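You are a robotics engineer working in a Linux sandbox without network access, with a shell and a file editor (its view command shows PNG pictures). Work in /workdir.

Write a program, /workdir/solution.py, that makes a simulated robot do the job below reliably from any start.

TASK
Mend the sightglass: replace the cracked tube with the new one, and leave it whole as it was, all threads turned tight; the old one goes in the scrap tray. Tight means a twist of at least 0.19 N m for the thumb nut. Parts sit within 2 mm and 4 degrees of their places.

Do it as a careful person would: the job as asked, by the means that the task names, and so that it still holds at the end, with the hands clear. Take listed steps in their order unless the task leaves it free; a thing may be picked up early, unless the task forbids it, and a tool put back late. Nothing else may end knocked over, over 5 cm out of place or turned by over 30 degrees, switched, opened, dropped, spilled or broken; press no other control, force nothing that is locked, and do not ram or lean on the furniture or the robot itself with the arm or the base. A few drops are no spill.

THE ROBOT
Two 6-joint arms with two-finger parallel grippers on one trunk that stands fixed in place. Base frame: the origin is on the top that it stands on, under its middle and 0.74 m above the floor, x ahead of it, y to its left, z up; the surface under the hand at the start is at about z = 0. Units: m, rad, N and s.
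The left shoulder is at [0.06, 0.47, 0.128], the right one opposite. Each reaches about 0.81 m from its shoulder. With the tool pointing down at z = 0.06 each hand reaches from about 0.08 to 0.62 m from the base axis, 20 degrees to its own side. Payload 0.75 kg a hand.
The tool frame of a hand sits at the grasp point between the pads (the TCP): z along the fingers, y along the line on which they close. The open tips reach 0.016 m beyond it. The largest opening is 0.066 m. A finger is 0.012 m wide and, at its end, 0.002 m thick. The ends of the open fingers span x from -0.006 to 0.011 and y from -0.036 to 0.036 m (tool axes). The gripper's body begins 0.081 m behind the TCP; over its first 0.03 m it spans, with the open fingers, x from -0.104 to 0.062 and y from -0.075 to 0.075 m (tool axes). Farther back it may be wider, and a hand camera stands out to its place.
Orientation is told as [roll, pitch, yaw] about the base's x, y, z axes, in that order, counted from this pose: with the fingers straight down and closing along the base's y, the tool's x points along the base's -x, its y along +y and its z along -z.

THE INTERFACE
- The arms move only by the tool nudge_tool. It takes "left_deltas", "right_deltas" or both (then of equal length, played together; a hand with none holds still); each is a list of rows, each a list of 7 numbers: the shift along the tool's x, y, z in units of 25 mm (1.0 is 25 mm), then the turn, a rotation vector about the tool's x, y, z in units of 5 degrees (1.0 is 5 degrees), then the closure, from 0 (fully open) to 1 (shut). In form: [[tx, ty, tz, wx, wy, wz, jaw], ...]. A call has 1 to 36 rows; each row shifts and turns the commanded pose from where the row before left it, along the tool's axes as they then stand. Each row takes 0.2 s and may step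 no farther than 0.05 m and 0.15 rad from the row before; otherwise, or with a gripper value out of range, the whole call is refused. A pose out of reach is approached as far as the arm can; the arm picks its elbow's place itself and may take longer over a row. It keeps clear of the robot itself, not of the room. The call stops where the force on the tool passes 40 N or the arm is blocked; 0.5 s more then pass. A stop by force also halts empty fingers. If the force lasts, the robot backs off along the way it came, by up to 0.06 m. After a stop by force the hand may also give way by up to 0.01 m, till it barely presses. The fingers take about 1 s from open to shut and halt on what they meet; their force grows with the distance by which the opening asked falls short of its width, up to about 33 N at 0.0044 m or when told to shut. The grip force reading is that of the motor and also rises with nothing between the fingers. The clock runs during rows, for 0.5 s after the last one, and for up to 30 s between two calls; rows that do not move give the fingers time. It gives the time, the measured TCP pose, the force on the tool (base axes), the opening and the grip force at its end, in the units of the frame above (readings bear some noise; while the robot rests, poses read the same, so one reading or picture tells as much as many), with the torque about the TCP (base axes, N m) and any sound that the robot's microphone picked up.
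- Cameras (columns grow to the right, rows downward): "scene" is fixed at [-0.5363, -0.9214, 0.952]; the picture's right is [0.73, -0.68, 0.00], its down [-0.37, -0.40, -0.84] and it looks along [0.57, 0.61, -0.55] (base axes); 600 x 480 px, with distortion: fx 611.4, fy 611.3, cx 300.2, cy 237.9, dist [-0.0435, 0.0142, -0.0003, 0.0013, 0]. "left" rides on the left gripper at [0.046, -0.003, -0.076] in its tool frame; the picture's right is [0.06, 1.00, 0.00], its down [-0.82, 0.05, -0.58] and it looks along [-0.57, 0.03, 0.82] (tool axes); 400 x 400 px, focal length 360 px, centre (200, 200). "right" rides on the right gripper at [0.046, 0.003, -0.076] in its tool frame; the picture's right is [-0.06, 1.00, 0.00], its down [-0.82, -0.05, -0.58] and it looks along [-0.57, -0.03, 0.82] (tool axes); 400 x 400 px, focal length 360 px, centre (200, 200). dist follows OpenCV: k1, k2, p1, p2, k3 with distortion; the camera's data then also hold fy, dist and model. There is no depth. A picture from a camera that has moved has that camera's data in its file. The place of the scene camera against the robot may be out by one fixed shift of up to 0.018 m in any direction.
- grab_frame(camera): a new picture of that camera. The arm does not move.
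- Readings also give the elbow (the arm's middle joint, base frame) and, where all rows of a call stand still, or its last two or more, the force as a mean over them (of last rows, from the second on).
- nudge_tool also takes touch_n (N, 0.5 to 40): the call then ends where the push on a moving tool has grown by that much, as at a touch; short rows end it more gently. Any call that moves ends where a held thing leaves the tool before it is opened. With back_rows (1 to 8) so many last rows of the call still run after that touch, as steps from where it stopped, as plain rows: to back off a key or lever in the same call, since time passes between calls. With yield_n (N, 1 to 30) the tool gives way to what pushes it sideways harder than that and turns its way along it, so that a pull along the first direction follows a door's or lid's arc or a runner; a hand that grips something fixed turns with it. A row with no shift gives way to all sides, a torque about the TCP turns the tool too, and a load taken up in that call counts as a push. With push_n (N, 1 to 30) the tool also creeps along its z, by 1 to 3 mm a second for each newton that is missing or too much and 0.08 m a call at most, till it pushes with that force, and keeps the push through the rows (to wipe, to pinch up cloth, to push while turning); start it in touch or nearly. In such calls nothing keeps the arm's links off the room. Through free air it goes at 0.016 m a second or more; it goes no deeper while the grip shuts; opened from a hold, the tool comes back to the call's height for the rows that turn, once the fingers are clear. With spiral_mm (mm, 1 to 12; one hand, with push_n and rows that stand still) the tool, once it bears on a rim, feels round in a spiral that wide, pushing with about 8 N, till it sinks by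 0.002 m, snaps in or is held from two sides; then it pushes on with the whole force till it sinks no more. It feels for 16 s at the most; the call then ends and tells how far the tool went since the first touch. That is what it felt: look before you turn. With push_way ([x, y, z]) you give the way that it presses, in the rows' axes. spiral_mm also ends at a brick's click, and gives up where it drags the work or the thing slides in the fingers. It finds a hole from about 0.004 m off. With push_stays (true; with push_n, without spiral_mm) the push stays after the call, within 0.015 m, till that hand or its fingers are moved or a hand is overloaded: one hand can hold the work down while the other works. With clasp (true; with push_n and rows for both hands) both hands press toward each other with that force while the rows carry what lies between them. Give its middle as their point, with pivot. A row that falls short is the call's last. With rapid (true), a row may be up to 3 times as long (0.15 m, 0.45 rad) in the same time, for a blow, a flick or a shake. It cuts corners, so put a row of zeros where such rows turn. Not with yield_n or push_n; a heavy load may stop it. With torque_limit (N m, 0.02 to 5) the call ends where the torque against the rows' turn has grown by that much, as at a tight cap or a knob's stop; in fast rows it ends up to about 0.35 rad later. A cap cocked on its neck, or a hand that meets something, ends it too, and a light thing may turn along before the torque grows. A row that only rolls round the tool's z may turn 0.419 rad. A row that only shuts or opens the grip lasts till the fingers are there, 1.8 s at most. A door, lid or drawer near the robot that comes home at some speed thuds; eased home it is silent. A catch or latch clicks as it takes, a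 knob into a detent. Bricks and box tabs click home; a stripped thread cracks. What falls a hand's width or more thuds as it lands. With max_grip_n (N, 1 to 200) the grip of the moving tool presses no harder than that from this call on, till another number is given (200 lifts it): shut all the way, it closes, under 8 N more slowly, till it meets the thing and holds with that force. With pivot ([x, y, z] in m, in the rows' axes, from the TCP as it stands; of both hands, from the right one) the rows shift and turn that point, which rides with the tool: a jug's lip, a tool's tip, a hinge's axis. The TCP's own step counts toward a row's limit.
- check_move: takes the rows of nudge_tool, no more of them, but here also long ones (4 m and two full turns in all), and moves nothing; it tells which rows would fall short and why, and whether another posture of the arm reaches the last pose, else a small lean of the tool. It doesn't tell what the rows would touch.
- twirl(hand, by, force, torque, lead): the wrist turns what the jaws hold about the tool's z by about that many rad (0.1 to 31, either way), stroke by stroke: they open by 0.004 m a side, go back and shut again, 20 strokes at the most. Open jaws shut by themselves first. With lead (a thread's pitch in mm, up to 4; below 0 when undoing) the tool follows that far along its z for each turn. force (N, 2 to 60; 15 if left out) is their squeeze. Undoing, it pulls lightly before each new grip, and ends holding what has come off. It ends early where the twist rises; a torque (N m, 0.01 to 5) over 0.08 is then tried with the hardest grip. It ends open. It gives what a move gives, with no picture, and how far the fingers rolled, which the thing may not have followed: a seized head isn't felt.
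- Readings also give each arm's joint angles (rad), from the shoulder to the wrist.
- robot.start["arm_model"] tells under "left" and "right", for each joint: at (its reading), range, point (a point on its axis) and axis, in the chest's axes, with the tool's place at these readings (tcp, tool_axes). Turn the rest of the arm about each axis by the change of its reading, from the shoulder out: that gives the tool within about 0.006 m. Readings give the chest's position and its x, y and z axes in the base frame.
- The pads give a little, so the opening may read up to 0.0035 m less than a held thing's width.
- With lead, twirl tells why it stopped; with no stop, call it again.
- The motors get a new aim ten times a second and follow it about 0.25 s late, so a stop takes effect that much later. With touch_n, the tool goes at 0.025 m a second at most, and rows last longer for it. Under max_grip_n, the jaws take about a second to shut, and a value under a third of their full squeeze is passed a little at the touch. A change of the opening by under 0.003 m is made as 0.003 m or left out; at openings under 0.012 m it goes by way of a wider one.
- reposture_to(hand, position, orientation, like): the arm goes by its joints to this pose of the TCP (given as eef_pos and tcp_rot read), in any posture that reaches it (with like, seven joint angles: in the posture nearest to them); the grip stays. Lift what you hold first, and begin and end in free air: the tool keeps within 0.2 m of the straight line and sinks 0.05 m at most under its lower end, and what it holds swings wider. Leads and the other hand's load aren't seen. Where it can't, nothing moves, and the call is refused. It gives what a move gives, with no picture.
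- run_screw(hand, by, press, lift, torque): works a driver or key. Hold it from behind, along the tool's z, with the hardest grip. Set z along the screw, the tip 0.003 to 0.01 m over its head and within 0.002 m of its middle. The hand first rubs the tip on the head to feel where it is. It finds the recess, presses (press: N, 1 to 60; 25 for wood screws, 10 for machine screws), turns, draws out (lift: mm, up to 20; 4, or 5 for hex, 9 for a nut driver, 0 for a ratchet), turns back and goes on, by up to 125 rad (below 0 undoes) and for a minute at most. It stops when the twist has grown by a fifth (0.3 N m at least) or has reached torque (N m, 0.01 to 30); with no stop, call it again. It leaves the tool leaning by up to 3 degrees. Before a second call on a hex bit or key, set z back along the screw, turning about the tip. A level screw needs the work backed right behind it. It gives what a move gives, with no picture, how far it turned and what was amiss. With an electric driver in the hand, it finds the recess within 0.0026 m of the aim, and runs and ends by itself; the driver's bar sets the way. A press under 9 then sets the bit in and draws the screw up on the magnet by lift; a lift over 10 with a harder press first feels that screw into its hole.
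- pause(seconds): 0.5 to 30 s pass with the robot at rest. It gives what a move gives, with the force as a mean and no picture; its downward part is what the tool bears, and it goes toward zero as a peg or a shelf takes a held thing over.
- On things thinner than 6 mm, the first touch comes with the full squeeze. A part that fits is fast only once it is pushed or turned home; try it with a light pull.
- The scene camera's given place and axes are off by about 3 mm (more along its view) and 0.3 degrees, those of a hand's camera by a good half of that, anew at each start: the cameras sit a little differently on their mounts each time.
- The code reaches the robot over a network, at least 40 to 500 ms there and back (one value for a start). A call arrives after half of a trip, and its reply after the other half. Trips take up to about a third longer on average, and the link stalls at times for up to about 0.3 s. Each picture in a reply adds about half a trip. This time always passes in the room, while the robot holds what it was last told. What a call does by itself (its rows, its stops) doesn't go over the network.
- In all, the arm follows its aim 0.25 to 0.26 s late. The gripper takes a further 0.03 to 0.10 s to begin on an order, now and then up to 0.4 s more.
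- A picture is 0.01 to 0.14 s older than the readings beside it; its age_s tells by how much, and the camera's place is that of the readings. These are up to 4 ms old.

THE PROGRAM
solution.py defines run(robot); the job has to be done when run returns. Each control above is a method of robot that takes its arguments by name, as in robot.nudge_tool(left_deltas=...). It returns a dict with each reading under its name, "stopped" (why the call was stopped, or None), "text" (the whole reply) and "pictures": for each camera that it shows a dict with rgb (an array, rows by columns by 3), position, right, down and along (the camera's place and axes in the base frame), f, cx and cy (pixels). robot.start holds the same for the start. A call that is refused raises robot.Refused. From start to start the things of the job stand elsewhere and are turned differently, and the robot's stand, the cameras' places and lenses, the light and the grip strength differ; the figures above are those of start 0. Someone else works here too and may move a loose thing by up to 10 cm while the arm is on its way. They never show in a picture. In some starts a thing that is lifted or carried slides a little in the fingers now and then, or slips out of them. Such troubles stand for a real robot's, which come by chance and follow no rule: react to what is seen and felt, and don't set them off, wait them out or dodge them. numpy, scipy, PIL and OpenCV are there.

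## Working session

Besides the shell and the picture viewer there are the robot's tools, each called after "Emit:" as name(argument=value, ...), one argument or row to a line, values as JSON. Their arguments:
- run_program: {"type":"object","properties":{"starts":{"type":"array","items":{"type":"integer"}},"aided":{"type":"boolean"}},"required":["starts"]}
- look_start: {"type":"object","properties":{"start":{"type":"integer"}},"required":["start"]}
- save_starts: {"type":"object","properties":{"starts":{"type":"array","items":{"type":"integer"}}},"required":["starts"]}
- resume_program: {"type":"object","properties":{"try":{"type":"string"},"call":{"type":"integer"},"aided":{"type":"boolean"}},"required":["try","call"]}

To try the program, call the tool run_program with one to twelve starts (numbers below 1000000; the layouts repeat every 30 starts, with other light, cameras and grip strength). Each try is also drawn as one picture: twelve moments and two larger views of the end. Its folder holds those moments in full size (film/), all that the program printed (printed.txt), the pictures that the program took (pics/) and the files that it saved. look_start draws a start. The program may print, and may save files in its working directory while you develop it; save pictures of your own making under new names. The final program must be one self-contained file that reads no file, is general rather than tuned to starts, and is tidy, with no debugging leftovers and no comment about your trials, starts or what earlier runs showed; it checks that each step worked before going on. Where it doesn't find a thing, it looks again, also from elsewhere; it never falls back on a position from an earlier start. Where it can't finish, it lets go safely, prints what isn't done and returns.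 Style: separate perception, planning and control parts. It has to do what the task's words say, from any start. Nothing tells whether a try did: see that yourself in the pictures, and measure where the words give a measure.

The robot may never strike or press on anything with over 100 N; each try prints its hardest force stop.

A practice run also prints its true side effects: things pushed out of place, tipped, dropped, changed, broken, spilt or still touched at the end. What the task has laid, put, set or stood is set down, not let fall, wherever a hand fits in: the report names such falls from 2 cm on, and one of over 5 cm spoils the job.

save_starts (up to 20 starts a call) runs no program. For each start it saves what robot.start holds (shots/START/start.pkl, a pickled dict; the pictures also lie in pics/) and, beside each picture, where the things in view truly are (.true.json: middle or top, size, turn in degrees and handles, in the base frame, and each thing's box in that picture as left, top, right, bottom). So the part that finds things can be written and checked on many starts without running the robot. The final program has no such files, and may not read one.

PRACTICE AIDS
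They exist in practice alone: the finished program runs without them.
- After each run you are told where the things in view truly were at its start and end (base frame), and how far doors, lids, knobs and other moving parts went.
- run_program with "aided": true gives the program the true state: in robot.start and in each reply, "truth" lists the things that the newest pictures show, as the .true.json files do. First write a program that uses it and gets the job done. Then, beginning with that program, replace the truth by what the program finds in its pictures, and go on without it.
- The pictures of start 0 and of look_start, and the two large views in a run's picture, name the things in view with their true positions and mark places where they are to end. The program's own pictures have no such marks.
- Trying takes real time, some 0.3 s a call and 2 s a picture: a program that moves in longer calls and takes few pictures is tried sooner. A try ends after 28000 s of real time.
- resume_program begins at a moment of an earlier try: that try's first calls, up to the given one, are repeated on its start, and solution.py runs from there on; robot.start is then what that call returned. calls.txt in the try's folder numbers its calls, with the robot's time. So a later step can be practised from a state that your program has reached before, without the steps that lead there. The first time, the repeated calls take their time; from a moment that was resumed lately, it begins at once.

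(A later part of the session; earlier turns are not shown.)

```bash
cd /workdir && cat src/60_skills.py
```

```text
# --------------------------------------------------------------------------------------
# Control: what a hand can do with the parts
# --------------------------------------------------------------------------------------

class Worker:
    """A hand at the bench."""

    STROKE = 2.85
    NUT_GRIP = 0.043
    TIGHT = 0.36
    NUDGES = np.array([(0, 0), (0, 0), (1, 0), (-1, 0), (0, 1), (0, -1),
                       (1, 1), (-1, -1), (1, -1), (-1, 1)])

    # How deep a part sinks into its seat, how far above that the hand stops to look,
    # the force that presses the part home, and how near home it then has to be.
    SEATINGS = {OLD_TUBE: (0.012, 0.030, 10, 0.0025), NEW_TUBE: (0.008, 0.040, 10, 0.0025),
                UPPER_SEAL: (0.008, 0.025, 5, 0.0055), FLANGE: (0.019, 0.012, 5, 0.0025),
                NUT: (0.008, 0.012, 9, 0.004)}

    def __init__(self, hand, bench):
        self.hand, self.bench = hand, bench

    # ---- getting about

    def travel(self, goal):
        """Take the hand to goal; if it meets something on the way, try once more, higher up."""
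        hand, stops = self.hand, 0
        for _ in range(3):
            paths = (hand.path(way) for way in routes(self.bench, hand, goal, stops * 0.035))
            path = next((path for path in paths if path and not hand.objections(path)), None)
            if path is None:
                break
            if hand.follow(path, rest=2):
                return
            stops += bool(hand.reply["stopped"])
            if stops > 1:
                break
        raise Unreachable(f"the {hand.side} hand finds no way")

    def withdraw(self):
        self.travel(pointing_down(self.hand.chain.points[0] * (1, 1, 0) + (0.17, 0, 0.33), 0))

    def best_of(self, part, poses, ignored=(), rise=CARRYING_HEIGHT, T=None):
        """The best of these poses for a hand round a part; the flange keeps its heading."""
        T = part.T if T is None else T
        liked = part.same_turn(T) if part.shape is FLANGE and part.hold is not None else None
        return best_pose(self.bench, self.hand, poses, swept_hull(part.opening), [part, *ignored],
                         rise, liked, T)

    def grip_at_seat(self, glass, part, yaws, seat):
        poses = [part.grip_pose(yaw, seat) for yaw in yaws]
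        return self.best_of(part, poses, [glass.tube, glass.upper_seal, glass.flange], 0.06, seat)

    # ---- looking

    def calibrate(self, stand, tube, looks, enough):
        """Look at the glass from several sides, to learn where the hand truly is."""
        hand = self.hand
        calibration = hand.calibration
        calibration.restart(stand)
        for turn, z, back in looks:
            stand, first = calibration.stand(), not calibration.sightings
            yaw = hand.bearing(stand) + turn
            look = pointing_down(stand[:3, 3] + (0, 0, z) - back * direction(yaw), yaw)
            if self.bench.clearance(apply(look, hand.hull())) < 0.016:
                continue
            try:
                self.travel(look)
            except Unreachable:
                continue
            view = hand.view(spread=spread(0.015, 4 * DEG) if first else spread(0.004, 1.5 * DEG))
            bodies, expected = Glass(stand, tube).bodies(), view.T
            if first:
                scales, rolls = np.linspace(0.88, 1.12, 7), np.linspace(-0.12, 0.12, 7)
                align_roughly(view, bodies, view, 90, scales, rolls)
            else:
                align_roughly(view, bodies, view, 20)
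            fit([view], bodies, 5.0, {view: expected})
            if support(bodies) > SURE:
                calibration.add(hand.q, view)
            if len(calibration.sightings) == enough:
                break
        return len(calibration.sightings) > enough / 2

    def sight(self, glass, loose=(), picture=None):
        """Fit the glass to a picture; gives the shift from the bench's frame to the hand's.

        The parts named as loose may sit a little off their seats, and are moved to fit.
        """
        view = self.hand.view(picture, spread(0.7 * MM, 0.15 * DEG))
        expected, bodies = view.T, list(dict.fromkeys([*glass.bodies(), *loose]))
        for part in loose:
            part.spread = spread((1.5 * MM, 1.5 * MM, 1.0 * MM), (0.5 * DEG, 0.5 * DEG, 0))
        fit([view], bodies, 5.0, screens=[self.hand.load] if self.hand.load else [])
        for part in loose:
            part.spread = None
        return expected @ inverse(view.T)

    def sees_seated(self, glass, part):
        """Whether a picture shows the part where it belongs."""
        part.T = home = glass.home(part)
        self.sight(glass, [part])
        miss, part.T = gap(home, part.T), home
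        return part.support > 0.4 and np.linalg.norm(miss[:3]) < 3 * MM

    def see_hold(self):
        """Find how the load sits in the fingers; gives the picture."""
        hand, part = self.hand, self.hand.load
        picture = hand.picture()
        view = View(picture, hand.calibration.mount)
        view.mask_fingers(np.eye(4), hand.opening)
        part.hold = find_hold(view, part)
        return picture

    def locate(self, part, view, centre, reach):
        """Look in a view for a part that is on the table within reach of centre."""
        places = self.bench.free_places(part, centre, reach, 2 * MM)
        others = self.bench.without(part)
        found = find_on_table([view], part.shape, places, others)
        if part.shape in ON_ITS_SIDE and not surest(found, 0.6):
            found += find_on_table([view], part.shape, places, others, toppled=True)
        unmoved = [body for body in found if np.linalg.norm(gap(part.T, body.T)[:3]) < 6 * MM]
        best = surest(found) or surest(unmoved, 0.4)
        if best:
            part.settle_at(best.T)
        return bool(best)

    def look_at(self, place, height):
        """A view of a place on the table, or None if the hand cannot get one."""
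        self.hand.jaw = 0.0
        try:
            self.travel(vantage(self.bench, self.hand, place, height))
        except Unreachable:
            return None
        return self.hand.view()

    def roam(self, centre, height=0.22, step=0.12):
        """Views of the table with the places that they show, ever farther from centre."""
        places = grid(centre * (1, 1, 0), 4 * step, step)
        for place in sorted(places, key=lambda place: np.linalg.norm(place - centre)):
            if 0.1 < self.hand.radius(pose(place)) < 0.6 and abs(place[0] - 0.12) < 0.32:
                view = self.look_at(place, height)
                if view:
                    yield view, place

    def seek(self, part):
        for view, place in self.roam(part.T[:3, 3]):
            if self.locate(part, view, place, 0.14):
                return
        raise Unfinished(f"the {part.name} is not to be found")

    def back_off(self, part):
        """Open and lift the hand that has lost a part, which has then fallen from about there."""
        hand = self.hand
        lost = hand.T @ part.hold
        part.T = upright(*lost[:2, 3], 0, heading(lost))
        hand.grip(part.opening)
        with suppress(Unreachable):
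            hand.move(raised(hand.T, 0.02), step=0.007)

    def sees_on_glass(self, glass, part):
        """Whether a lost part has fallen onto the glass."""
        hand, stand, lost, views = self.hand, glass.stand.T, part.T, []
        part.T, hand.jaw = raised(glass.seat(part), 0.02), 0.0
        for yaw in hand.bearing(stand) + np.array([-0.5, 0.7]):
            self.travel(pointing_down(stand[:3, 3] + (0, 0, 0.25) - 0.045 * direction(yaw), yaw))
            views.append(hand.view())
        rise = glass.seat(part)[2, 3] + self.SEATINGS[part.shape][0] - glass.home(part)[2, 3]
        found = find_on_glass(views, part, glass, rise)
        part.T = found.T if found else lost
        if found:
            glass.add(part)
        return bool(found)

    # ---- taking and putting

    def grasp(self, part, grip):
        """Come down on a part and shut the jaws; False if they do not hold it."""
        hand = self.hand
        hand.grip(part.opening)
        arrived = hand.descend(grip)
        if not arrived:
            self.bench.snags.append(grip)
        if not arrived or abs(hand.grip(0) - part.width) > 3 * MM:
            hand.grip(part.opening)
            hand.move(raised(hand.T, 0.05), step=0.01)
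            return False
        part.hold = inverse(hand.T) @ part.T
        part.hold[1, 3] -= apply(part.hold, (0, 0, part.height - FINGER_TIP))[1] + part.offset[1]
        hand.load = part
        return True

    def take_from_table(self, part):
        hand = self.hand
        for _ in range(8):
            grip = self.best_of(part, table_grips(part))
            above = grip @ pose((0, 0, -max(0.07, CARRYING_HEIGHT + FINGER_TIP - grip[2, 3])))
            hand.jaw, before = 0.0, part.T
            self.travel(above)
            seen = self.locate(part, hand.view(), before[:3, 3], 0.11)
            if not seen:
                self.seek(part)
            step = gap(before, part.T) * (1, 1, 1, 1, 1, part.shape is FLANGE or part.toppled)
            if np.linalg.norm(step[:3]) > 0.01 or np.linalg.norm(step[3:]) > 20 * DEG:
                continue
            if not seen:
                self.travel(above)
            shift = displaced(before, step * (1, 1, 1, 0, 0, 1)) @ inverse(before)
            if self.grasp(part, shift @ grip):
                hand.move(raised(hand.T, 0.015), step=0.005)
                return
        raise Unfinished(f"the {part.name} could not be taken")

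    def draw_out(self, height):
        """Lift the load straight up, as long as it comes easily."""
        hand, start = self.hand, self.hand.T
        for z in np.arange(3, height / MM + 3, 3.5) * MM:
            hand.move(raised(start, z), rest=2)
            if hand.push() < -20:
                hand.pressing = True
                hand.relax()
                return False
        return True

    def grip_in_glass(self, glass, part, yaws):
        hand = self.hand
        for _ in range(3):
            grip = self.grip_at_seat(glass, part, yaws, part.T)
            hand.jaw = 0.0
            self.travel(raised(grip, 0.06))
            shift = self.sight(glass, [part])
            part.T = shift @ part.T
            if self.grasp(part, part.grip_pose(heading(grip))):
                glass.remove(part)
                return
        raise Unfinished(f"the {part.name} could not be gripped")

    def take_from_glass(self, glass, part, yaws, depth):
        """Lift a part off the glass, where it is held by depth of overlap."""
        for _ in range(3):
            self.grip_in_glass(glass, part, yaws)
            if self.draw_out(depth):
                return
            self.hand.press(raised(self.hand.T, -depth), 5)
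            self.release()
            glass.add(part)
        raise Unfinished(f"the {part.name} does not come off")

    def rock_out(self):
        """Tip the held tube over the edge of its foot, so that its seal lets go, and lift it."""
        hand = self.hand
        hand.press(raised(hand.T, -6 * MM), 7)
        start, edge = hand.T, pose((-0.022, 0, hand.load.height))
        for angle in (3, 6, 9):
            tipped = start @ edge @ pose(axes=rot((0, angle * DEG, 0))) @ inverse(edge)
            hand.move(raised(tipped, -2 * MM), rest=2)
            hand.pressing = True
            hand.press(raised(tipped, -6 * MM), 10)
        hand.relax()
        self.draw_out(0.014)
        hand.through([raised(start, 0.026), raised(start, 0.045)], step=0.005, rest=2)

    def take_tube_out(self, glass, tube):
        """Lift a tube out of the glass and leave the lower seal behind."""
        yaws = glass.rod_yaws[:1]
        for _ in range(8):
            self.grip_in_glass(glass, tube, yaws)
            self.rock_out()
            view = self.hand.view(self.see_hold())
            if not (seal_clings(view, tube) or seat_is_empty(view, glass.lower_seal, tube)):
                return
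            self.insert(glass, yaws)
            self.release()
            tube.T = glass.seat(tube)
            glass.add(tube)
        raise Unfinished("the lower seal does not stay in its seat")

    def release(self):
        hand, part = self.hand, self.hand.load
        hand.relax()
        part.T, hand.load = hand.T @ part.hold, None
        hand.grip(part.opening)
        hand.move(raised(hand.T, 0.035), step=0.007)

    def hover(self, spot, ignored=()):
        """Bring the load over a spot; gives the tool's pose for standing it there, and a view."""
        part = self.hand.load
        goal = self.best_of(part, placings(self.bench, self.hand, spot), ignored, T=spot)
        rest = goal @ part.hold
        self.travel(raised(goal, 0.055))
        view = self.hand.view(self.see_hold())
        return rest @ inverse(part.hold), view

    def set_down(self, goal):
        """Lower the load till it stands, and let go; False if it does not come to stand at goal."""
        hand, part = self.hand, self.hand.load
        for height in (0.032, 0.005):
            rests = not hand.descend(raised(goal, height), 2 * MM)
            if rests:
                break
        if not (rests or hand.press(raised(goal, -0.022), 4)) or hand.T[2, 3] > goal[2, 3] + 0.016:
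            hand.move(raised(goal, 0.055), step=0.007)
            return False
        self.release()
        rest = goal @ part.hold
        part.T = displaced(rest, gap(rest, part.T) * (1, 1, 0, 0, 0, 1))
        return True

    def insert(self, glass, yaws):
        """Put the load into its seat in the glass; gives the tool's pose for that."""
        hand, part = self.hand, self.hand.load
        depth, above, force, within = self.SEATINGS[part.shape]
        loose = [glass.tube] if part.shape is UPPER_SEAL else []
        grip = self.grip_at_seat(glass, part, yaws, glass.seat(part))
        self.travel(raised(grip, depth + above))
        for nudge in self.NUDGES:
            seat = self.sight(glass, loose, self.see_hold()) @ glass.seat(part)
            seat[:2, 3] += nudge * 1.3 * MM
            yaw = heading(grip)
            if part.shape is FLANGE:
                yaw += wrapped(part.same_turn(seat) - yaw, THIRDS[1])
            goal = part.held_pose(yaw, seat)
            if hand.descend(raised(goal, depth + 3 * MM)):
                hand.press(raised(goal, -3 * MM), force)
            if hand.T[2, 3] < goal[2, 3] + within:
                return goal
            hand.move(raised(goal, depth + 0.012), step=0.004, rest=2)
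        raise Unfinished(f"the {part.name} does not go into its seat")

    def centre_tube(self, glass):
        """Lift the seated tube a little and lower it again, till it is on the axis of the glass."""
        hand, tube = self.hand, self.hand.load
        hand.relax()
        height = hand.T[2, 3] + 1.5 * MM
        for _ in range(8):
            self.sight(glass, [tube])
            miss = gap(tube.T, glass.stand.T)[:3] * (1, 1, 0)
            if np.linalg.norm(miss) < 0.7 * MM:
                return
            goal = tube.held_pose(heading(hand.T), pose(miss) @ hand.T @ tube.hold)
            hand.move(at_height(goal, height + 2.5 * MM), rest=2)
            hand.descend(at_height(goal, height), within=0.4 * MM)

    def press_seal_home(self, glass):
        """Push the upper seal down on the tube with both fingertips."""
        hand, seal = self.hand, glass.upper_seal
        yaw = heading(self.grip_at_seat(glass, glass.tube, glass.rod_yaws, glass.tube.T))
        goal = pointing_down(apply(glass.home(seal), (0, 0, 0.011 + FINGER_TIP)), yaw)
        hand.grip(0.04)
        self.travel(raised(goal, 0.025))
        goal = self.sight(glass, [seal]) @ goal
        if hand.descend(raised(goal, 0.008), within=MM):
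            hand.press(raised(goal, -2 * MM), 6)
        hand.move(raised(goal, 0.03), step=0.007)

    # ---- threads

    def centre_on(self, nut):
        """Bring the tool over a nut; never too low, where the fingers would meet the flange."""
        hand = self.hand
        for _ in range(4):
            goal = pointing_down(nut.T[:3, 3] + (0, 0, self.NUT_GRIP), heading(hand.T))
            miss = gap(goal, hand.T)[:3] / MM
            if np.hypot(*miss[:2]) < 1.3 and -1.3 < miss[2] < 2.2 and tilt(hand.T) < DEG:
                return
            hand.move(goal, rest=2)
            hand.relax()
        if hand.T[2, 3] < goal[2, 3] - 1.3 * MM:
            hand.move(raised(goal, 3 * MM), rest=2)
            hand.relax()

    def stroke(self, nut, start, by, **options):
        """Let go of a nut, roll back to start, grip it and turn it; gives the turns made."""
        hand = self.hand
        hand.jaw = 1 - nut.opening / JAW_TRAVEL
        if hand.T[2, 3] < nut.T[2, 3] + self.NUT_GRIP - 1.3 * MM:
            self.centre_on(nut)
        hand.roll(start)
        self.centre_on(nut)
        hand.jaw, before = 1.0, hand.q[5]
        hand.roll(np.clip(before + by, -self.STROKE, self.STROKE), **options)
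        turns = (hand.q[5] - before) / TURN if abs(hand.opening - nut.width) < 3 * MM else 0.0
        nut.T = at_height(nut.T, min(nut.T[2, 3] + turns * PITCH, THREAD_START))
        return turns

    def reach_nut(self, glass, nut, roll):
        """Bring the open fingers round a nut on its rod."""
        hand = self.hand
        nut.T, yaw = glass.home(nut), hand.bearing(nut.T) + roll
        hand.jaw = 1 - nut.opening / JAW_TRAVEL
        self.travel(pointing_down(nut.T[:3, 3] + (0, 0, self.NUT_GRIP + 0.03), yaw))
        nut.T = upright(*apply(self.sight(glass), nut.T[:3, 3]))
        hand.descend(pointing_down(nut.T[:3, 3] + (0, 0, self.NUT_GRIP), yaw), within=MM)
        hand.relax()

    def unscrew(self, glass, nut):
        hand, turns = self.hand, 0.0
        self.reach_nut(glass, nut, 0.0)
        for _ in range(12):
            turns += self.stroke(nut, -self.STROKE, TURN)
            if turns > 6.2:
                nut.hold = inverse(hand.T) @ nut.T
                if self.draw_out(ROD_TOP - THREAD_START + 3 * MM):
                    hand.load = nut
                    glass.remove(nut)
                    return
        raise Unfinished("a thumb nut does not come off")

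    def screw_on(self, glass):
        """Set the held nut on its rod and spin it down to just above the flange."""
        hand, nut, turns = self.hand, self.hand.load, 5.6
        nut.T = self.insert(glass, ANY_YAW) @ nut.hold
        hand.load = None
        hand.relax()
        while turns > 0.03:
            turns += self.stroke(nut, self.STROKE, -turns * TURN, torque_limit=0.25)
            if hand.reply["stopped"] or abs(hand.opening - nut.width) > 3 * MM:
                break
        self.leave_nut(nut)

    def feels_tight(self):
        """Turn a gripped nut on in small steps, as long as it resists; True once it is tight."""
        hand, felt = self.hand, []
        for _ in range(14):
            hand.send([[0, 0, 0, 0, 0, 0.025 / (5 * DEG), 1.0]] + hand.still(1))
            felt.append(hand.reading("ft_torque")[2])
            if len(felt) > 2 and not 0.13 < np.mean(felt[-2:]) < self.TIGHT:
                break
        return np.mean(felt[-2:]) >= self.TIGHT

    def tighten(self, glass, nut, angle):
        """Give a nut at most this much more of a turn; True if it was tight already."""
        hand = self.hand
        self.reach_nut(glass, nut, angle / 2)
        hand.grip(0)
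        start = hand.q[5]
        tight = self.feels_tight()
        if not tight and not hand.roll(start - angle, 0.1, torque_limit=0.2):
            tight = self.feels_tight()
        turned = start - hand.q[5]
        self.leave_nut(nut)
        return tight and turned < 15 * DEG

    def leave_nut(self, nut):
        hand = self.hand
        hand.send([[0, 0, 0, 0, 0, -0.03 / (5 * DEG), 1.0]])
        hand.grip(nut.opening)
        hand.move(raised(hand.T, 0.03), step=0.007)
```

```bash
cd /workdir && cat src/20_parts.py src/40_planning.py
```

```text
# --------------------------------------------------------------------------------------
# The parts. Each has its origin in the middle of its foot.
# --------------------------------------------------------------------------------------

THIRDS = np.arange(3) * 120 * DEG
ROD_PLACES = [0.044 * direction(angle) for angle in THIRDS]
NUT_SEAT, THREAD_START, ROD_TOP, PITCH = 0.146, 0.152, 0.160, 0.001
TRAY_FLOOR = 0.004


def polygon(corners, contrast=0):
    return Shape(lines=[(corners[k - 1], corners[k], contrast) for k in range(len(corners))])


def box(half_x, half_y, top):
    corners = [(x * half_x, y * half_y, top) for x, y in ((1, 1), (-1, 1), (-1, -1), (1, -1))]
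    block = np.r_[np.eye(3), -np.eye(3)[:2]], np.array([half_x, half_y, top, half_x, half_y])
    return polygon(corners) + Shape(blocks=[block])


def nut_shape():
    knob, stem, foot, neck, top = 0.0125, 0.0075, 0.009, 0.0225, 0.036
    return Shape([(0, 0, 0, 0.012, neck, top), (0, 0, 0, stem, 0, neck), (0, 0, 0, foot, 0, 0.003)],
                 [(0, 0, 0.012, top, 1), (0, 0, knob, neck, 1), (0, 0, foot, 0.002, 0)],
                 [(0, 0, knob, 0.024, 0.035, 1), (0, 0, stem, 0.004, neck, 0)])


def flange_shape():
    bore, lip, rim = 0.0173, 0.0252, 0.0539
    return Shape([(0, 0, bore, rim, 0.005, 0.011), (0, 0, bore, 0.0193, 0.011, 0.030),
                  (0, 0, bore, lip, 0.030, 0.0337)],
                 [(0, 0, rim, 0.011, 0), (0, 0, rim, 0.005, 0), (0, 0, lip, 0.0337, 0),
                  (0, 0, bore, 0.0337, 1)]
                 + [(x, y, 0.0034, 0.011, 0) for x, y, _ in ROD_PLACES])


def stand_shape():
    rim, rod, shelf = 0.0539, 0.0029, 0.0594
    rods = Shape([(x, y, 0, rod, shelf, ROD_TOP) for x, y, _ in ROD_PLACES],
                 [(x, y, rod, ROD_TOP - 0.0003, 0) for x, y, _ in ROD_PLACES],
                 [(x, y, rod, shelf, ROD_TOP, 0) for x, y, _ in ROD_PLACES])
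    return rods + box(0.0601, 0.0697, 0.006) + Shape(
        [(0, 0, 0, rim, 0.0535, shelf), (0, 0, 0, 0.02, 0, 0.0535)], [(0, 0, rim, shelf, 0)])


def seal_shape():
    hole, skirt, outer, lid, top = 0.0179, 0.0225, 0.025, 0.008, 0.011
    return Shape([(0, 0, skirt, outer, 0, top), (0, 0, hole, outer, lid, top)],
                 [(0, 0, outer, top, 0), (0, 0, outer, 0, 0), (0, 0, hole, top, 0),
                  (0, 0, hole, lid, 0)])


def tube_shape(clear):
    inner, outer, top = 0.0183, 0.0219, 0.0755
    rings = [(0, 0, outer, z, BLUE_LINE) for z in (0.0147, 0.038, 0.0623)]
    mouth = [(0, 0, inner, top, 0)]
    return Shape([(0, 0, inner, outer, 0, top)],
                 [(0, 0, outer, top, 0), (0, 0, outer, 0, 0)] + (rings if clear else mouth),
                 [(0, 0, outer, 0, top, 0)], opaque=not clear)


def leaflet_shape():
    half, front, ridge, top = 0.21, -0.096, 0.055, 0.265
    face = np.array([0, -top, ridge - front]) / np.hypot(top, ridge - front)
    normals = np.array([face, (1, 0, 0), (-1, 0, 0), (0, 1, 0), (0, 0, 1)])
    corners = [(-half, front, 0.004), (half, front, 0.004), (half, ridge, top), (-half, ridge, top)]
    offsets = np.array([face @ corners[0], half, half, -front, top])
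    return polygon(corners) + Shape(blocks=[(normals, offsets)])


NUT, FLANGE, STAND = nut_shape(), flange_shape(), stand_shape()
NEW_TUBE, OLD_TUBE = tube_shape(True), tube_shape(False)
UPPER_SEAL, LOWER_SEAL = seal_shape(), Shape([(0, 0, 0.0225, 0.025, 0, 0.011)])
TRAY, LEAFLET = box(0.0746, 0.0597, 0.036), leaflet_shape()
MAST = Shape([(0, 0, 0, 0.047, 0, 0.05), (0, 0, 0, 0.033, 0, 0.11)]
             + [(0.023 - z / 3, 0, 0, 0.025, z, z + 0.05) for z in np.arange(0.11, 0.5, 0.05)])
BELL = Shape([(0, 0, 0, 0.032, 0, 0.032)])
ARM_BASE = Shape([(0, 0, 0, 0.10, 0, 0.02), (0, 0, 0, 0.062, 0, 0.18)])

# How a part lies that has toppled: its top toward x, and the place to grip it over the origin.
ON_ITS_SIDE = {shape: pose((0, 0, z), rot((0, angle * DEG, 0))) @ pose((0, 0, -grip))
               for shape, z, angle, grip in ((NUT, 0.0135, 81, 0.029), (NEW_TUBE, 0.022, 90, 0.038),
                                             (OLD_TUBE, 0.022, 90, 0.038))}

# The outline of one finger as its camera sees it, in tool axes, from its gripping face.
FINGER = np.array([[17.3, 23.8, -30.0], [8.2, 3.1, 16.5], [8.2, 0.0, 16.5],
                   [-1.5, 0.0, 16.5], [-21.7, 5.7, -40.0]]) * MM
FINGER_TIP = 0.0165
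PADS = np.array([0, 0, FINGER_TIP / 2])
JAW_TRAVEL = 0.066


def finger_outlines(opening):
    return [FINGER * (1, side, 1) + (0, side * opening / 2, 0) for side in (-1, 1)]


def fingers_shape(opening):
    return Shape(lines=[(outline[k], outline[k + 1], 0)
                        for outline in finger_outlines(opening) for k in (0, 2, 3)])


def hand_hull(opening):
    """Points on the fingers and under the gripper's body, in tool axes."""
    tip = np.linspace((8, 3, 16), (-2, 3, 16), 5)
    root = np.linspace((25, 45, -81), (-36, 45, -81), 5)
    finger = np.linspace(tip, root, 12).reshape(-1, 3) * MM + (0, opening / 2, 0)
    return np.concatenate([finger, finger * (1, -1, 1),
                           grid((-0.021, 0, -0.081), (0.083, 0.075), 0.015),
                           grid((-0.025, 0, -0.115), (0.105, 0.075), 0.03)])


def swept_hull(opening):
    """Points on the hand and in the space that it comes through, with a margin round its body."""
    body = [grid((-0.021, 0, -z), (0.091, 0.084), 0.014) for z in np.arange(0.081, 0.2, 0.014)]
    return np.concatenate([hand_hull(opening), hand_hull(opening) - (0, 0, 0.09), *body])


class Part(Body):
    """A thing that the hands handle, with the way it is gripped.

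    The TCP stands height above its foot and offset from its axis, in tool axes. The jaws
    come down with the given opening and read width when they hold it.
    """

    GRIPS = {NUT: (0.039, (0, 0, 0), 0.036, 0.0245),
             FLANGE: (0.036, (0, 0, 0), 0.066, 0.0483),
             NEW_TUBE: (0.075, (0, 0, 0), 0.058, 0.0427),
             OLD_TUBE: (0.075, (0, 0, 0), 0.056, 0.0427),
             UPPER_SEAL: (0.023, (-0.0033, 0.0215, 0), 0.022, 0.007)}

    def __init__(self, name, shape, T):
        super().__init__(shape, T)
        self.name = name
        self.height, self.offset, self.opening, self.width = self.GRIPS[shape]
        self.hold = None

    @property
    def toppled(self):
        return tilt(self.T) > 45 * DEG

    def settle_at(self, T):
        """Take on the pose T, or one that looks the same and is turned less from the last."""
        if tilt(T) < 45 * DEG:
            alike = [T @ upright(0, 0, 0, turn) for turn in THIRDS]
        else:
            side = ON_ITS_SIDE[self.shape]
            turns = [0] if self.shape is NUT else [0, np.pi]
            alike = [T @ inverse(side) @ upright(0, 0, 0, turn) @ side for turn in turns]
        self.T = min(alike, key=lambda T: np.linalg.norm(gap(self.T, T)[3:]))

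    def same_turn(self, T):
        """The heading of the hand for holding the part at T just as it last held it."""
        return heading(T @ inverse(self.hold))

    def grip_pose(self, yaw, T=None, lean=0.0):
        """The tool's pose for gripping the part where it is, or where it would be at T."""
        middle = apply(self.T if T is None else T, (0, 0, self.height))
        leaning = pose(PADS, rot((0, lean, 0))) @ pose(-PADS)
        return pointing_down(middle, yaw) @ leaning @ pose(self.offset)

    def side_grips(self, T, grips):
        """The tool's poses for gripping the part on its side at T, for each turn and lean."""
        side = ON_ITS_SIDE[self.shape]
        middle = apply(T, (0, 0, -side[0, 3] / side[0, 2]))
        return [pointing_down(middle, heading(T) + turn) @ pose(axes=rot((0, lean, 0)))
                @ pose(-PADS) for turn, lean in grips]

    def held_pose(self, yaw, T):
        """The tool's pose, turned to yaw, that holds the part upright at T."""
        tool = inverse(self.hold)
        return upright(*T[:3, 3], yaw - heading(tool)) @ tool


class Glass:
    """The sight glass and the parts that sit in it."""

    SEATS = {OLD_TUBE: 0.061, NEW_TUBE: 0.061, UPPER_SEAL: 0.129, FLANGE: 0.136}

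    def __init__(self, stand, tube=OLD_TUBE):
        self.stand = Body(STAND, stand)
        self.lower_seal = Body(LOWER_SEAL, raised(stand, 0.058))
        self.tube = Part("cracked tube", tube, raised(stand, self.SEATS[tube]))
        self.upper_seal = Part("upper seal", UPPER_SEAL, raised(stand, self.SEATS[UPPER_SEAL]))
        self.flange = Part("top flange", FLANGE, raised(stand, self.SEATS[FLANGE]))
        self.nuts = [Part("thumb nut", NUT, stand @ pose(place + (0, 0, NUT_SEAT)))
                     for place in ROD_PLACES]
        self.rod_yaws = heading(stand) + THIRDS
        self.seated = [self.tube, self.upper_seal, self.flange, *self.nuts]

    def seat(self, part):
        """Where a part belongs; for a nut, where it meets the thread of its rod."""
        if part.shape is NUT:
            return self.stand.T @ pose(ROD_PLACES[self.nuts.index(part)] + (0, 0, THREAD_START))
        if part.shape is UPPER_SEAL:
            return pose(apply(self.tube.T, (0, 0, self.SEATS[UPPER_SEAL] - self.SEATS[NEW_TUBE])))
        return raised(self.stand.T, self.SEATS[part.shape])

    def home(self, part):
        """Where a part is to end."""
        return at_height(self.seat(part), NUT_SEAT) if part.shape is NUT else self.seat(part)

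    def bodies(self):
        return [self.stand, self.lower_seal, *self.seated]

    def remove(self, part):
        self.seated.remove(part)

    def add(self, part):
        self.seated.append(part)


# --------------------------------------------------------------------------------------
# Planning: room for the hands, routes, grips and places to put things
# --------------------------------------------------------------------------------------

ANY_YAW = np.arange(0, 360, 15) * DEG
CARRYING_HEIGHT = 0.095

# Grips for a part on its side: the hand's turn from the part's heading, and its lean.
STRAIGHT = [(0, 0), (np.pi, 0)]
LEANING = [(0, 35 * DEG), (np.pi, -55 * DEG)]


class Unfinished(Exception):
    """A step that could not be done."""


class Unreachable(Unfinished):
    """A pose that the hand cannot get to."""


class Bench:
    """What stands where."""

    def __init__(self, hands):
        self.things = [Body(MAST, np.eye(4))]
        self.things += [Body(ARM_BASE, upright(*hand.chain.points[0, :2])) for hand in hands]
        self.bare_within = None
        self.snags = []

    def without(self, *things):
        return [thing for thing in self.things if thing not in things]

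    def distances(self, points, *ignored):
        return np.min([thing.shape.distance(apply(inverse(thing.T), points))
                       for thing in self.without(*ignored)], axis=0)

    def clearance(self, points, *ignored):
        return self.distances(points, *ignored).min()

    def snags_near(self, T):
        """How often a hand has met something on its way down to about this pose."""
        steps = (gap(snag, T) for snag in self.snags)
        return sum(np.linalg.norm(step[:3]) < 0.01 and np.linalg.norm(step[3:]) < 40 * DEG
                   for step in steps)

    def rule_out(self, spot):
        """Put nothing at this spot any more."""
        self.bare_within[np.linalg.norm(TABLE[:, :2] - spot[:2, 3], axis=1) < 0.035] = 0

    def free_places(self, part, centre, reach, step):
        """Places round centre where a part could stand without being in another thing."""
        places = grid(centre * (1, 1, 0), reach, step)
        return places[self.distances(places + (0, 0, 2 * MM), part) > 0.008]


def routes(bench, hand, goal, lift):
    """Ways to goal, by lift higher than what is in the way asks for: direct, then detours."""
    hull = hand.hull()

    def room(T):
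        return bench.clearance(apply(T, hull), hand.load)

    def lowest(T, margin):
        z = CARRYING_HEIGHT + T[2, 3] - apply(T, hull)[:, 2].min()
        while z < 0.33 and room(at_height(T, z)) < margin:
            z += 0.006
        return z

    for margin, radius in product((0.014, 0.004), (np.inf, 0.3, 0.24, 0.18)):
        stations = [hand.T]
        for corner in (hand.drawn_in(hand.T, radius), hand.drawn_in(goal, radius), goal):
            corner = at_height(corner, hand.T[2, 3])
            if np.abs(gap(stations[-1], corner)).max() > 1e-4:
                stations += hand.stations(stations[-1], corner, 0.022, 0.13)
        needs = ndimage.maximum_filter1d([lowest(T, margin) for T in stations], 3)
        needs[0], needs[-1] = max(needs[0], hand.T[2, 3]), max(needs[-1], goal[2, 3])
        rising, falling = np.maximum.accumulate(needs), np.maximum.accumulate(needs[::-1])[::-1]
        apart = np.abs(np.subtract.outer(*[np.arange(len(needs))] * 2))
        heights = (np.minimum(rising, falling) - 0.015 * apart).max(1) + lift
        way = [at_height(T, z) for T, z in zip(stations, heights)]
        if min(map(room, way)) > min(0.01, room(way[0]), room(way[-1])) - 2 * MM:
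            yield way + [goal]


def possible(bench, hand, T, hull, ignored, rise, room=0.0, spare=0.2):
    """Whether the hand has that much room at T, and can be lifted from there by rise.

    The arms keep off their outer sides, where no camera has looked.
    """
    outward = hand.bearing(T) * np.sign(hand.chain.points[0, 1])
    return (outward < 45 * DEG and abs(hand.roll_at(T)) < 2.7
            and bench.clearance(apply(T, hull), *ignored) > room
            and hand.reaches(raised(T, rise), spare))


def best_pose(bench, hand, poses, hull, ignored=(), rise=0.0, liked=None, work=np.eye(4)):
    """The pose with enough room, in line with the work, and near the liked or present heading."""
    def merit(T):
        if liked is None:
            turning = 0.002 * abs(hand.roll_at(T) - hand.roll_at(hand.T))
        else:
            turning = 0.01 * abs(wrapped(heading(T) - liked))
        return (min(bench.clearance(apply(T, hull), *ignored), 0.025)
                - turning - 0.1 * tilt(inverse(work) @ T) - 0.04 * bench.snags_near(T))

    poses = sorted(poses, key=merit, reverse=True)
    for margin, spare in ((0.02, 0.2), (0.005, 0.06)):
        for T in poses:
            if (possible(bench, hand, T, hull, ignored, rise, spare=spare)
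                    and hand.keeps_clear(T, margin)):
                return T
    raise Unreachable(f"the {hand.side} hand has no room to get there")


def table_grips(part):
    """The poses for gripping a part on the table: straight down, or leaning for more reach."""
    if part.toppled:
        return part.side_grips(part.T, STRAIGHT if part.shape is OLD_TUBE else LEANING + STRAIGHT)
    yaws = heading(part.T) + THIRDS if part.shape is FLANGE else ANY_YAW
    leans = np.array([0, -15, -30, 20, 35]) * DEG
    return [part.grip_pose(yaw, lean=lean) for lean in leans for yaw in yaws]


def placings(bench, hand, spot):
    """The poses for standing the load at a spot; what is held crosswise is laid there instead.

    Unless it is the cracked tube, it is laid so that a leaning hand can take it and stand it up.
    """
    part = hand.load
    if tilt(part.hold) < 65 * DEG:
        return [part.held_pose(yaw, spot) for yaw in ANY_YAW]
    rests = [spot @ upright(0, 0, 0, yaw) @ ON_ITS_SIDE[part.shape] for yaw in ANY_YAW]
    hull = swept_hull(part.opening)
    return [rest @ inverse(part.hold) for rest in rests if part.shape is OLD_TUBE
            or any(possible(bench, hand, T, hull, [part], CARRYING_HEIGHT, 0.01)
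                   for T in part.side_grips(rest, LEANING))]


def vantage(bench, hand, place, height):
    """A pose from which the hand's camera has a free view of a place on the table."""
    place = place * (1, 1, 0)
    poses = [pointing_down(place + (0, 0, height) - 0.35 * height * direction(yaw), yaw)
             for yaw in ANY_YAW[::2]]
    screens = [(thing.shape, inverse(thing.T)) for thing in bench.things
               if thing.shape.distance(apply(inverse(thing.T), [place])) > 0.01]
    poses = [T for T in poses if not any(
        shape.hides(apply(back, [place]), (back @ T @ hand.calibration.mount)[:3, 3])
        for shape, back in screens)]
    return best_pose(bench, hand, poses, hand.hull())


def parking_spot(bench, giver, taker, part, near):
    """A bare place close to near, where one hand can put the part down and one can take it."""
    hull, fingers = part.shape.hull(), hand_hull(JAW_TRAVEL)
    places = TABLE[bench.bare_within > np.hypot(*hull[:, :2].T).max() + 0.012]
    places = sorted(places, key=lambda place: np.linalg.norm(place[:2] - near[:2]))

    def has_room(hand, spot, leans, room):
        grips = (part.grip_pose(yaw, spot, lean) for lean in leans for yaw in ANY_YAW[::2])
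        return sum(possible(bench, hand, T, fingers, [part], CARRYING_HEIGHT + 0.015, room / 2)
                   for T in grips) > 60 * room

    for room, nearest, farthest, leans in ((0.05, 0.22, 0.52, [0]), (0.03, 0.21, 0.53, [0]),
                                           (0.015, 0.18, 0.54, [0]),
                                           (0.015, 0.18, 0.6, [-15 * DEG, -30 * DEG])):
        for spot in map(pose, places):
            if (nearest < giver.radius(spot) < 0.54 and nearest < taker.radius(spot) < farthest
                    and bench.clearance(apply(spot, hull), part) > room
                    and has_room(giver, spot, [0], room) and has_room(taker, spot, leans, room)):
                return spot
    raise Unfinished(f"there is no free place for the {part.name}")
```

```bash
cd /workdir && cat src/50_arm.py
```

```text
# --------------------------------------------------------------------------------------
# Control: the arm's kinematics, its calibration and friction-aware motion
# --------------------------------------------------------------------------------------

class Dropped(Exception):
    """The hand has lost what it held."""


class Chain:
    """Nominal kinematics of one arm, from the robot's own description."""

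    def __init__(self, model, chest):
        self.used = [k for k, axis in enumerate(model["axis"]) if np.linalg.norm(axis) > 0.5]
        axes = np.array(model["axis"])[self.used]
        self.axes = axes / np.linalg.norm(axes, axis=1)[:, None]
        self.points = np.array(model["point"])[self.used] + chest
        self.home = np.array(model["at"])[self.used]
        self.low, self.high = np.array(model["range"])[self.used].T
        self.tool = pose(np.add(model["tcp"], chest), orthonormal(model["tool_axes"]).T)
        self.swing_sense, self.roll_sense = np.sign(self.axes[[0, 5], 2])

    def frames(self, q):
        T, axes, points = np.eye(4), [], []
        for axis, point, angle in zip(self.axes, self.points, q - self.home):
            axes.append(T[:3, :3] @ axis)
            points.append(apply(T, point))
            R = rot(axis * angle)
            T = T @ pose(point - R @ point, R)
        return T @ self.tool, np.array(axes), np.array(points)

    def forward(self, q):
        return self.frames(q)[0]

    def solve(self, goal, q, forward=None):
        """Joint angles near q that put the tool at goal, or None."""
        for _ in range(40):
            T, axes, points = self.frames(q)
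            miss = gap(forward(q) if forward else T, goal)
            if np.abs(miss).max() < 1e-5:
                return q if np.all((q > self.low) & (q < self.high)) else None
            J = np.c_[np.cross(axes, T[:3, 3] - points), axes].T
            step = J.T @ np.linalg.solve(J @ J.T + 1e-6 * np.eye(6), miss)
            q = q + step * min(1.0, 0.4 / np.abs(step).max())
        return None


class Calibration:
    """Where the camera truly is at given joint readings, learnt from views of the stand.

    The unknowns are an offset for each joint, the sag of shoulder and elbow under their
    load, the camera's seat on the hand, and the place of the stand.
    """

    PRIOR = np.r_[np.array([1.2, 0.8, 0.8, 2.5, 2.5, 3.5]) * DEG, 0.02, 0.02,
                  [1.0 * MM] * 3, [0.2 * DEG] * 3, 0.012, 0.012, 1.5 * DEG]
    SCATTER = spread(0.35 * MM, 0.1 * DEG)

    def __init__(self, chain, mount):
        self.chain, self.mount = chain, mount
        self.restart(np.eye(4))

    def restart(self, stand):
        self.stand_guess = np.r_[stand[:2, 3], heading(stand)]
        self.anchor = None
        self.x = np.zeros(len(self.PRIOR))
        self.sightings = []

    def own_camera(self, q, x):
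        v = x * self.PRIOR
        points = self.chain.frames(q)[2]
        levers = np.linalg.norm(points[4, :2] - points[1:3, :2], axis=1) - (0.37, 0.3)
        offsets = v[:6] + np.r_[0, v[6:8] * levers, 0, 0, 0]
        return self.chain.forward(q + offsets) @ displaced(self.mount, v[8:14])

    def camera(self, q):
        """The camera's pose; with an anchor, in the frame in which the stand is there."""
        T = self.own_camera(q, self.x)
        return T if self.anchor is None else self.anchor @ inverse(self.own_stand(self.x)) @ T

    def roll_offset(self):
        return self.x[5] * self.PRIOR[5]

    def tool(self, q):
        return self.camera(q) @ inverse(self.mount)

    def own_stand(self, x):
        place = self.stand_guess + (x * self.PRIOR)[14:]
        return upright(place[0], place[1], 0, place[2])

    def stand(self):
        return self.own_stand(self.x) if self.anchor is None else self.anchor

    def add(self, q, view):
        """Take in a view whose pose was fitted to the stand."""
        stand = self.stand()
        turn = np.kron(np.eye(2), stand[:3, :3])
        covariance = np.linalg.inv(turn.T @ view.information @ turn + np.eye(6))
        weight = np.linalg.inv(np.linalg.cholesky(covariance + np.diag(self.SCATTER ** 2)))
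        self.sightings.append((q, inverse(stand) @ view.T, weight))
        trust = np.ones(len(self.sightings))
        for _ in range(3):
            self.x = least_squares(lambda x: np.r_[x, (self.misses(x) * trust[:, None]).ravel()],
                                   self.x, rounds=1)[0]
            trust = (1 + (self.misses(self.x) ** 2).sum(1) / 20) ** -0.5

    def misses(self, x):
        back = inverse(self.own_stand(x))
        return np.array([weight @ gap(seen, back @ self.own_camera(q, x))
                         for q, seen, weight in self.sightings])


class Hand:
    """One arm with its gripper and camera, commanded in true poses.

    A joint stands still until its aim leads it by the width of its friction band, so the
    aims that are sent lead each joint by that much in the way that it has to go.
    """

    BAND = np.array([2.5, 17.0, 6.5, 2.5, 4.5, 4.0]) * MM
    SLACK = np.array([0.6, 1.5, 1.0, 2.0, 2.0, 3.0]) * MM
    SAG = np.array([0.0, 8.0, 0.0, 0.0, 0.0, 0.0]) * MM
    STIFFNESS = np.array([80.0, 85.0, 130.0, 15.0, 35.0, 10.0])
    DRAG = 4.0
    TORQUE_BIAS = np.array([0.0, 0.4, 0.15, 0.0, 0.0, 0.0])

    def __init__(self, robot, side):
        self.robot, self.side = robot, side
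        start = robot.start
        self.chain = Chain(start["arm_model"][side], np.array(start["chest position"]))
        self.jaw = 0.0
        self.note(start)
        self.lead = np.zeros(6)
        self.pressing = False
        self.load = None
        picture = start["pictures"][side]
        self.given_mount = inverse(self.read_pose()) @ camera_pose(picture)
        self.calibration = Calibration(self.chain, self.given_mount)

    # ---- readings

    def note(self, reply):
        self.reply = reply
        q = np.array(self.reading("joint angles"))[self.chain.used]
        finer = self.chain.solve(self.read_pose(), q)
        self.q = finer if finer is not None and np.abs(finer - q).max() < 0.02 else q
        return reply

    def reading(self, name):
        return self.reply[f"{self.side}_{name}"]

    def read_pose(self):
        R = Rotation.from_euler("xyz", self.reading("tcp_rot")).as_matrix()
        return pose(self.reading("eef_pos"), R @ FINGERS_DOWN)

    @property
    def T(self):
        return self.calibration.tool(self.q)

    @property
    def opening(self):
        return self.reading("width")

    @property
    def force(self):
        return self.reply.get(f"{self.side}_mean force", self.reading("contact_force"))

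    def hull(self):
        """Points on the hand, and on its load or where its fingers are bound for, in tool axes."""
        if self.load:
            return np.r_[hand_hull(self.opening), apply(self.load.hold, self.load.shape.hull())]
        return np.r_[hand_hull(self.opening), hand_hull((1 - self.jaw) * JAW_TRAVEL)]

    def felt_lead(self):
        """How far each joint's aim leads it, judged by the motors' torque."""
        _, axes, points = self.chain.frames(self.q)
        torque = np.r_[np.cross(axes[:3], points[4] - points[:3]) @ self.force,
                       axes[3:] @ self.reading("ft_torque")]
        return (self.TORQUE_BIAS - torque) / self.STIFFNESS

    # ---- pictures

    def picture(self):
        return self.robot.grab_frame(camera=self.side)["pictures"][self.side]

    def view(self, picture=None, spread=None):
        view = View(picture or self.picture(), self.calibration.camera(self.q), spread)
        view.mask_fingers(self.T, self.opening)
        if self.load:
            self.load.T = self.T @ self.load.hold
        return view

    def find_mount(self, picture):
        """Learn the camera's seat on the hand from the fingers in a picture."""
        view = View(picture, self.given_mount, spread(1.6 * MM, 0.17 * DEG))
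        fingers = [Body(fingers_shape(self.opening), np.eye(4))]
        align_roughly(view, fingers, view, 30, scales=(0.94, 0.97, 1.0, 1.03, 1.06))
        fit([view], fingers, anchors={view: self.given_mount})
        self.calibration.mount = view.T
        return fingers[0].support

    # ---- motion

    def joints_for(self, goal, q=None):
        return self.chain.solve(goal, self.q if q is None else q, self.calibration.tool)

    def aim(self, q, lead):
        return self.chain.forward(q + lead - self.SAG)

    def rows(self, aims):
        rows = []
        for a, b in zip(aims, aims[1:]):
            step = inverse(a) @ b
            rows.append([*(step[:3, 3] / 0.025).tolist(),
                         *(rotvec(step[:3, :3]) / (5 * DEG)).tolist(), float(self.jaw)])
        return rows

    def send(self, rows, **options):
        """Play rows; False if they were stopped or fell short."""
        reply = self.note(self.robot.nudge_tool(**{f"{self.side}_deltas": rows}, **options))
        done = not reply["stopped"] and "out of reach" not in reply["text"]
        if not done:
            self.lead, self.pressing = self.felt_lead(), False
        if self.load and (self.opening < self.load.width / 3 or "left the tool" in reply["text"]):
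            self.load = None
            raise Dropped
        return done

    def still(self, count):
        return [[0, 0, 0, 0, 0, 0, self.jaw]] * count

    def follow(self, path, rest=0, **options):
        """Go through joint positions, one for each row; False if the move was stopped."""
        q, lead = self.q, self.lead if self.pressing else np.clip(self.lead, -self.BAND, self.BAND)
        self.pressing = False
        needed = np.abs(np.array(path) - q).max(0) > self.SLACK
        aims = [self.aim(q, lead)]
        for target in path:
            lead = np.where(needed, np.sign(target - q) * self.BAND, lead - (target - q))
            q = target
            last, step = aims[-1], gap(aims[-1], self.aim(q, lead))
            n = int(max(np.linalg.norm(step[:3]) / 0.049, np.linalg.norm(step[3:]) / 0.149)) + 1
            aims += [displaced(last, step * (k + 1) / n) for k in range(n)]
        rows = self.rows(aims) + self.still(rest)
        for k in range(0, len(rows), 36):
            if not self.send(rows[k:k + 36], **options):
                return False
        self.lead = lead + q - self.q
        return True

    def bearing(self, T):
        return np.arctan2(*(T[:2, 3] - self.chain.points[0, :2])[::-1])

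    def radius(self, T):
        return np.linalg.norm(T[:2, 3] - self.chain.points[0, :2])

    def roll_at(self, T):
        """How far the last joint has turned the hand at T, about the vertical."""
        offset = self.chain.roll_sense * self.calibration.roll_offset()
        return wrapped(heading(T) - self.bearing(T) - offset)

    def stations(self, start, goal, step, turn):
        """Poses from start to goal, round the arm's base and the way that the wrist can turn."""
        base = self.chain.points[0] * (1, 1, 0)
        swing = wrapped(self.bearing(goal) - self.bearing(start))
        spin = self.roll_at(goal) - self.roll_at(start)
        swung = pose(base, rot((0, 0, -swing))) @ pose(-base) @ goal
        way = gap(start, displaced(swung, np.r_[0, 0, 0, 0, 0, -spin]))
        length = np.hypot(np.linalg.norm(way[:3]), swing * self.radius(start))
        angle = np.hypot(spin + swing, np.linalg.norm(way[3:]))
        n = int(np.ceil(max(length / step, angle / turn, 1)))
        return [pose(base, rot((0, 0, swing * f))) @ pose(-base)
                @ displaced(displaced(start, way * f), np.r_[0, 0, 0, 0, 0, spin * f])
                for f in np.arange(1, n + 1) / n]

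    def drawn_in(self, T, radius):
        """T, brought toward the arm's base till it is no farther out than radius."""
        return pose(min(0, radius - self.radius(T)) * direction(self.bearing(T))) @ T

    def path(self, goals, step=0.025):
        """Joint positions, one for each row, that lead through the goals; None if out of reach."""
        start, q, path = self.T, self.q, []
        for goal in goals:
            for T in self.stations(start, goal, step, 0.131):
                q = self.joints_for(T, q)
                if q is None:
                    return None
                path.append(q)
            start = goal
        return path

    def through(self, goals, step=0.025, **options):
        path = self.path(goals, step)
        if path is None:
            raise Unreachable(f"the {self.side} hand cannot reach that far")
        return self.follow(path, **options)

    def move(self, goal, step=0.025, **options):
        return self.through([goal], step, **options)

    def reaches(self, T, spare):
        """Whether the tool can stand at T with that angle to spare in every joint."""
        chain = self.chain
        q = self.joints_for(T, np.r_[chain.swing_sense * self.bearing(T), 0.0, 1.5, 0.0, 1.64,
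                                     chain.roll_sense * self.roll_at(T)])
        return q is not None and np.all(np.minimum(q - chain.low, chain.high - q) > spare)

    def objections(self, path):
        """What the robot has against a path: it will not let the arm meet the robot itself."""
        path = path[::-len(path) // 35][::-1]
        aims = [self.aim(self.q, self.lead)] + [self.aim(q, 0) for q in path]
        try:
            text = self.robot.check_move(**{f"{self.side}_deltas": self.rows(aims)})["text"]
        except self.robot.Refused:
            return True
        return "short" in text

    def keeps_clear(self, T, margin):
        """Whether the tool can go down to T, and by margin beyond, without meeting the robot."""
        above = [self.drawn_in(at_height(end, max(0.2, T[2, 3])), 0.28) for end in (self.T, T)]
        beyond = raised(self.drawn_in(T, self.radius(T) - margin / 2), -margin)
        path = self.path([*above, at_height(T, above[1][2, 3]), T, beyond], 0.05)
        return path is not None and not self.objections(path)

    def relax(self):
        """Take the aim back to where the arm is, so that it presses on nothing."""
        lead = self.lead if self.pressing else np.clip(self.lead, -self.BAND, self.BAND)
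        self.lead, self.pressing = np.zeros(6), False
        self.send(self.rows([self.aim(self.q, lead), self.aim(self.q, self.lead)]))

    def roll(self, angle, step=0.415, rest=0, **options):
        """Turn the last joint to angle; False if the turn was stopped."""
        by = angle - self.q[5]
        n = int(np.ceil(abs(by) / step))
        rows = [[0, 0, 0, 0, 0, float(-by / n / (5 * DEG)), self.jaw]] * n
        return self.send(self.still(1) + rows + self.still(rest), **options)

    def descend(self, goal, within=0.6 * MM):
        """Come down on goal in stages, so that the joints keep their way while they correct.

        False if something is in the way.
        """
        stages = [raised(goal, height * MM) for height in (14, 7, 3)]
        for stage in [T for T in stages if T[2, 3] < self.T[2, 3] - MM] + [goal]:
            if not self.move(stage, step=0.008, rest=3) or self.push() > 12:
                return False
        for _ in range(5):
            miss = gap(self.T, goal)
            level = abs(miss[2]) < 1.2 * MM
            if level and np.linalg.norm(miss[:2]) < within:
                break
            aim = at_height(goal, self.T[2, 3]) if level else goal
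            if not self.move(aim, rest=3) or self.push() > 12:
                return False
        return True

    def push(self):
        """The force with which the hand bears down, once it has been moving down."""
        return self.force[2] - self.DRAG

    def press(self, goal, force, step=1.5 * MM):
        """Go down in short steps till the hand bears force (True) or is at goal (False)."""
        z = self.T[2, 3]
        while self.T[2, 3] > goal[2, 3] and z > goal[2, 3] - 8 * MM:
            z -= step
            self.move(at_height(goal, z), rest=2)
            self.pressing = True
            if self.push() > force:
                return True
        return False

    def grip(self, opening, **options):
        self.jaw = float(np.clip(1 - opening / JAW_TRAVEL, 0, 1))
        self.send([[0, 0, 0, 0, 0, 0, self.jaw]] * 2, **options)
        return self.opening
```

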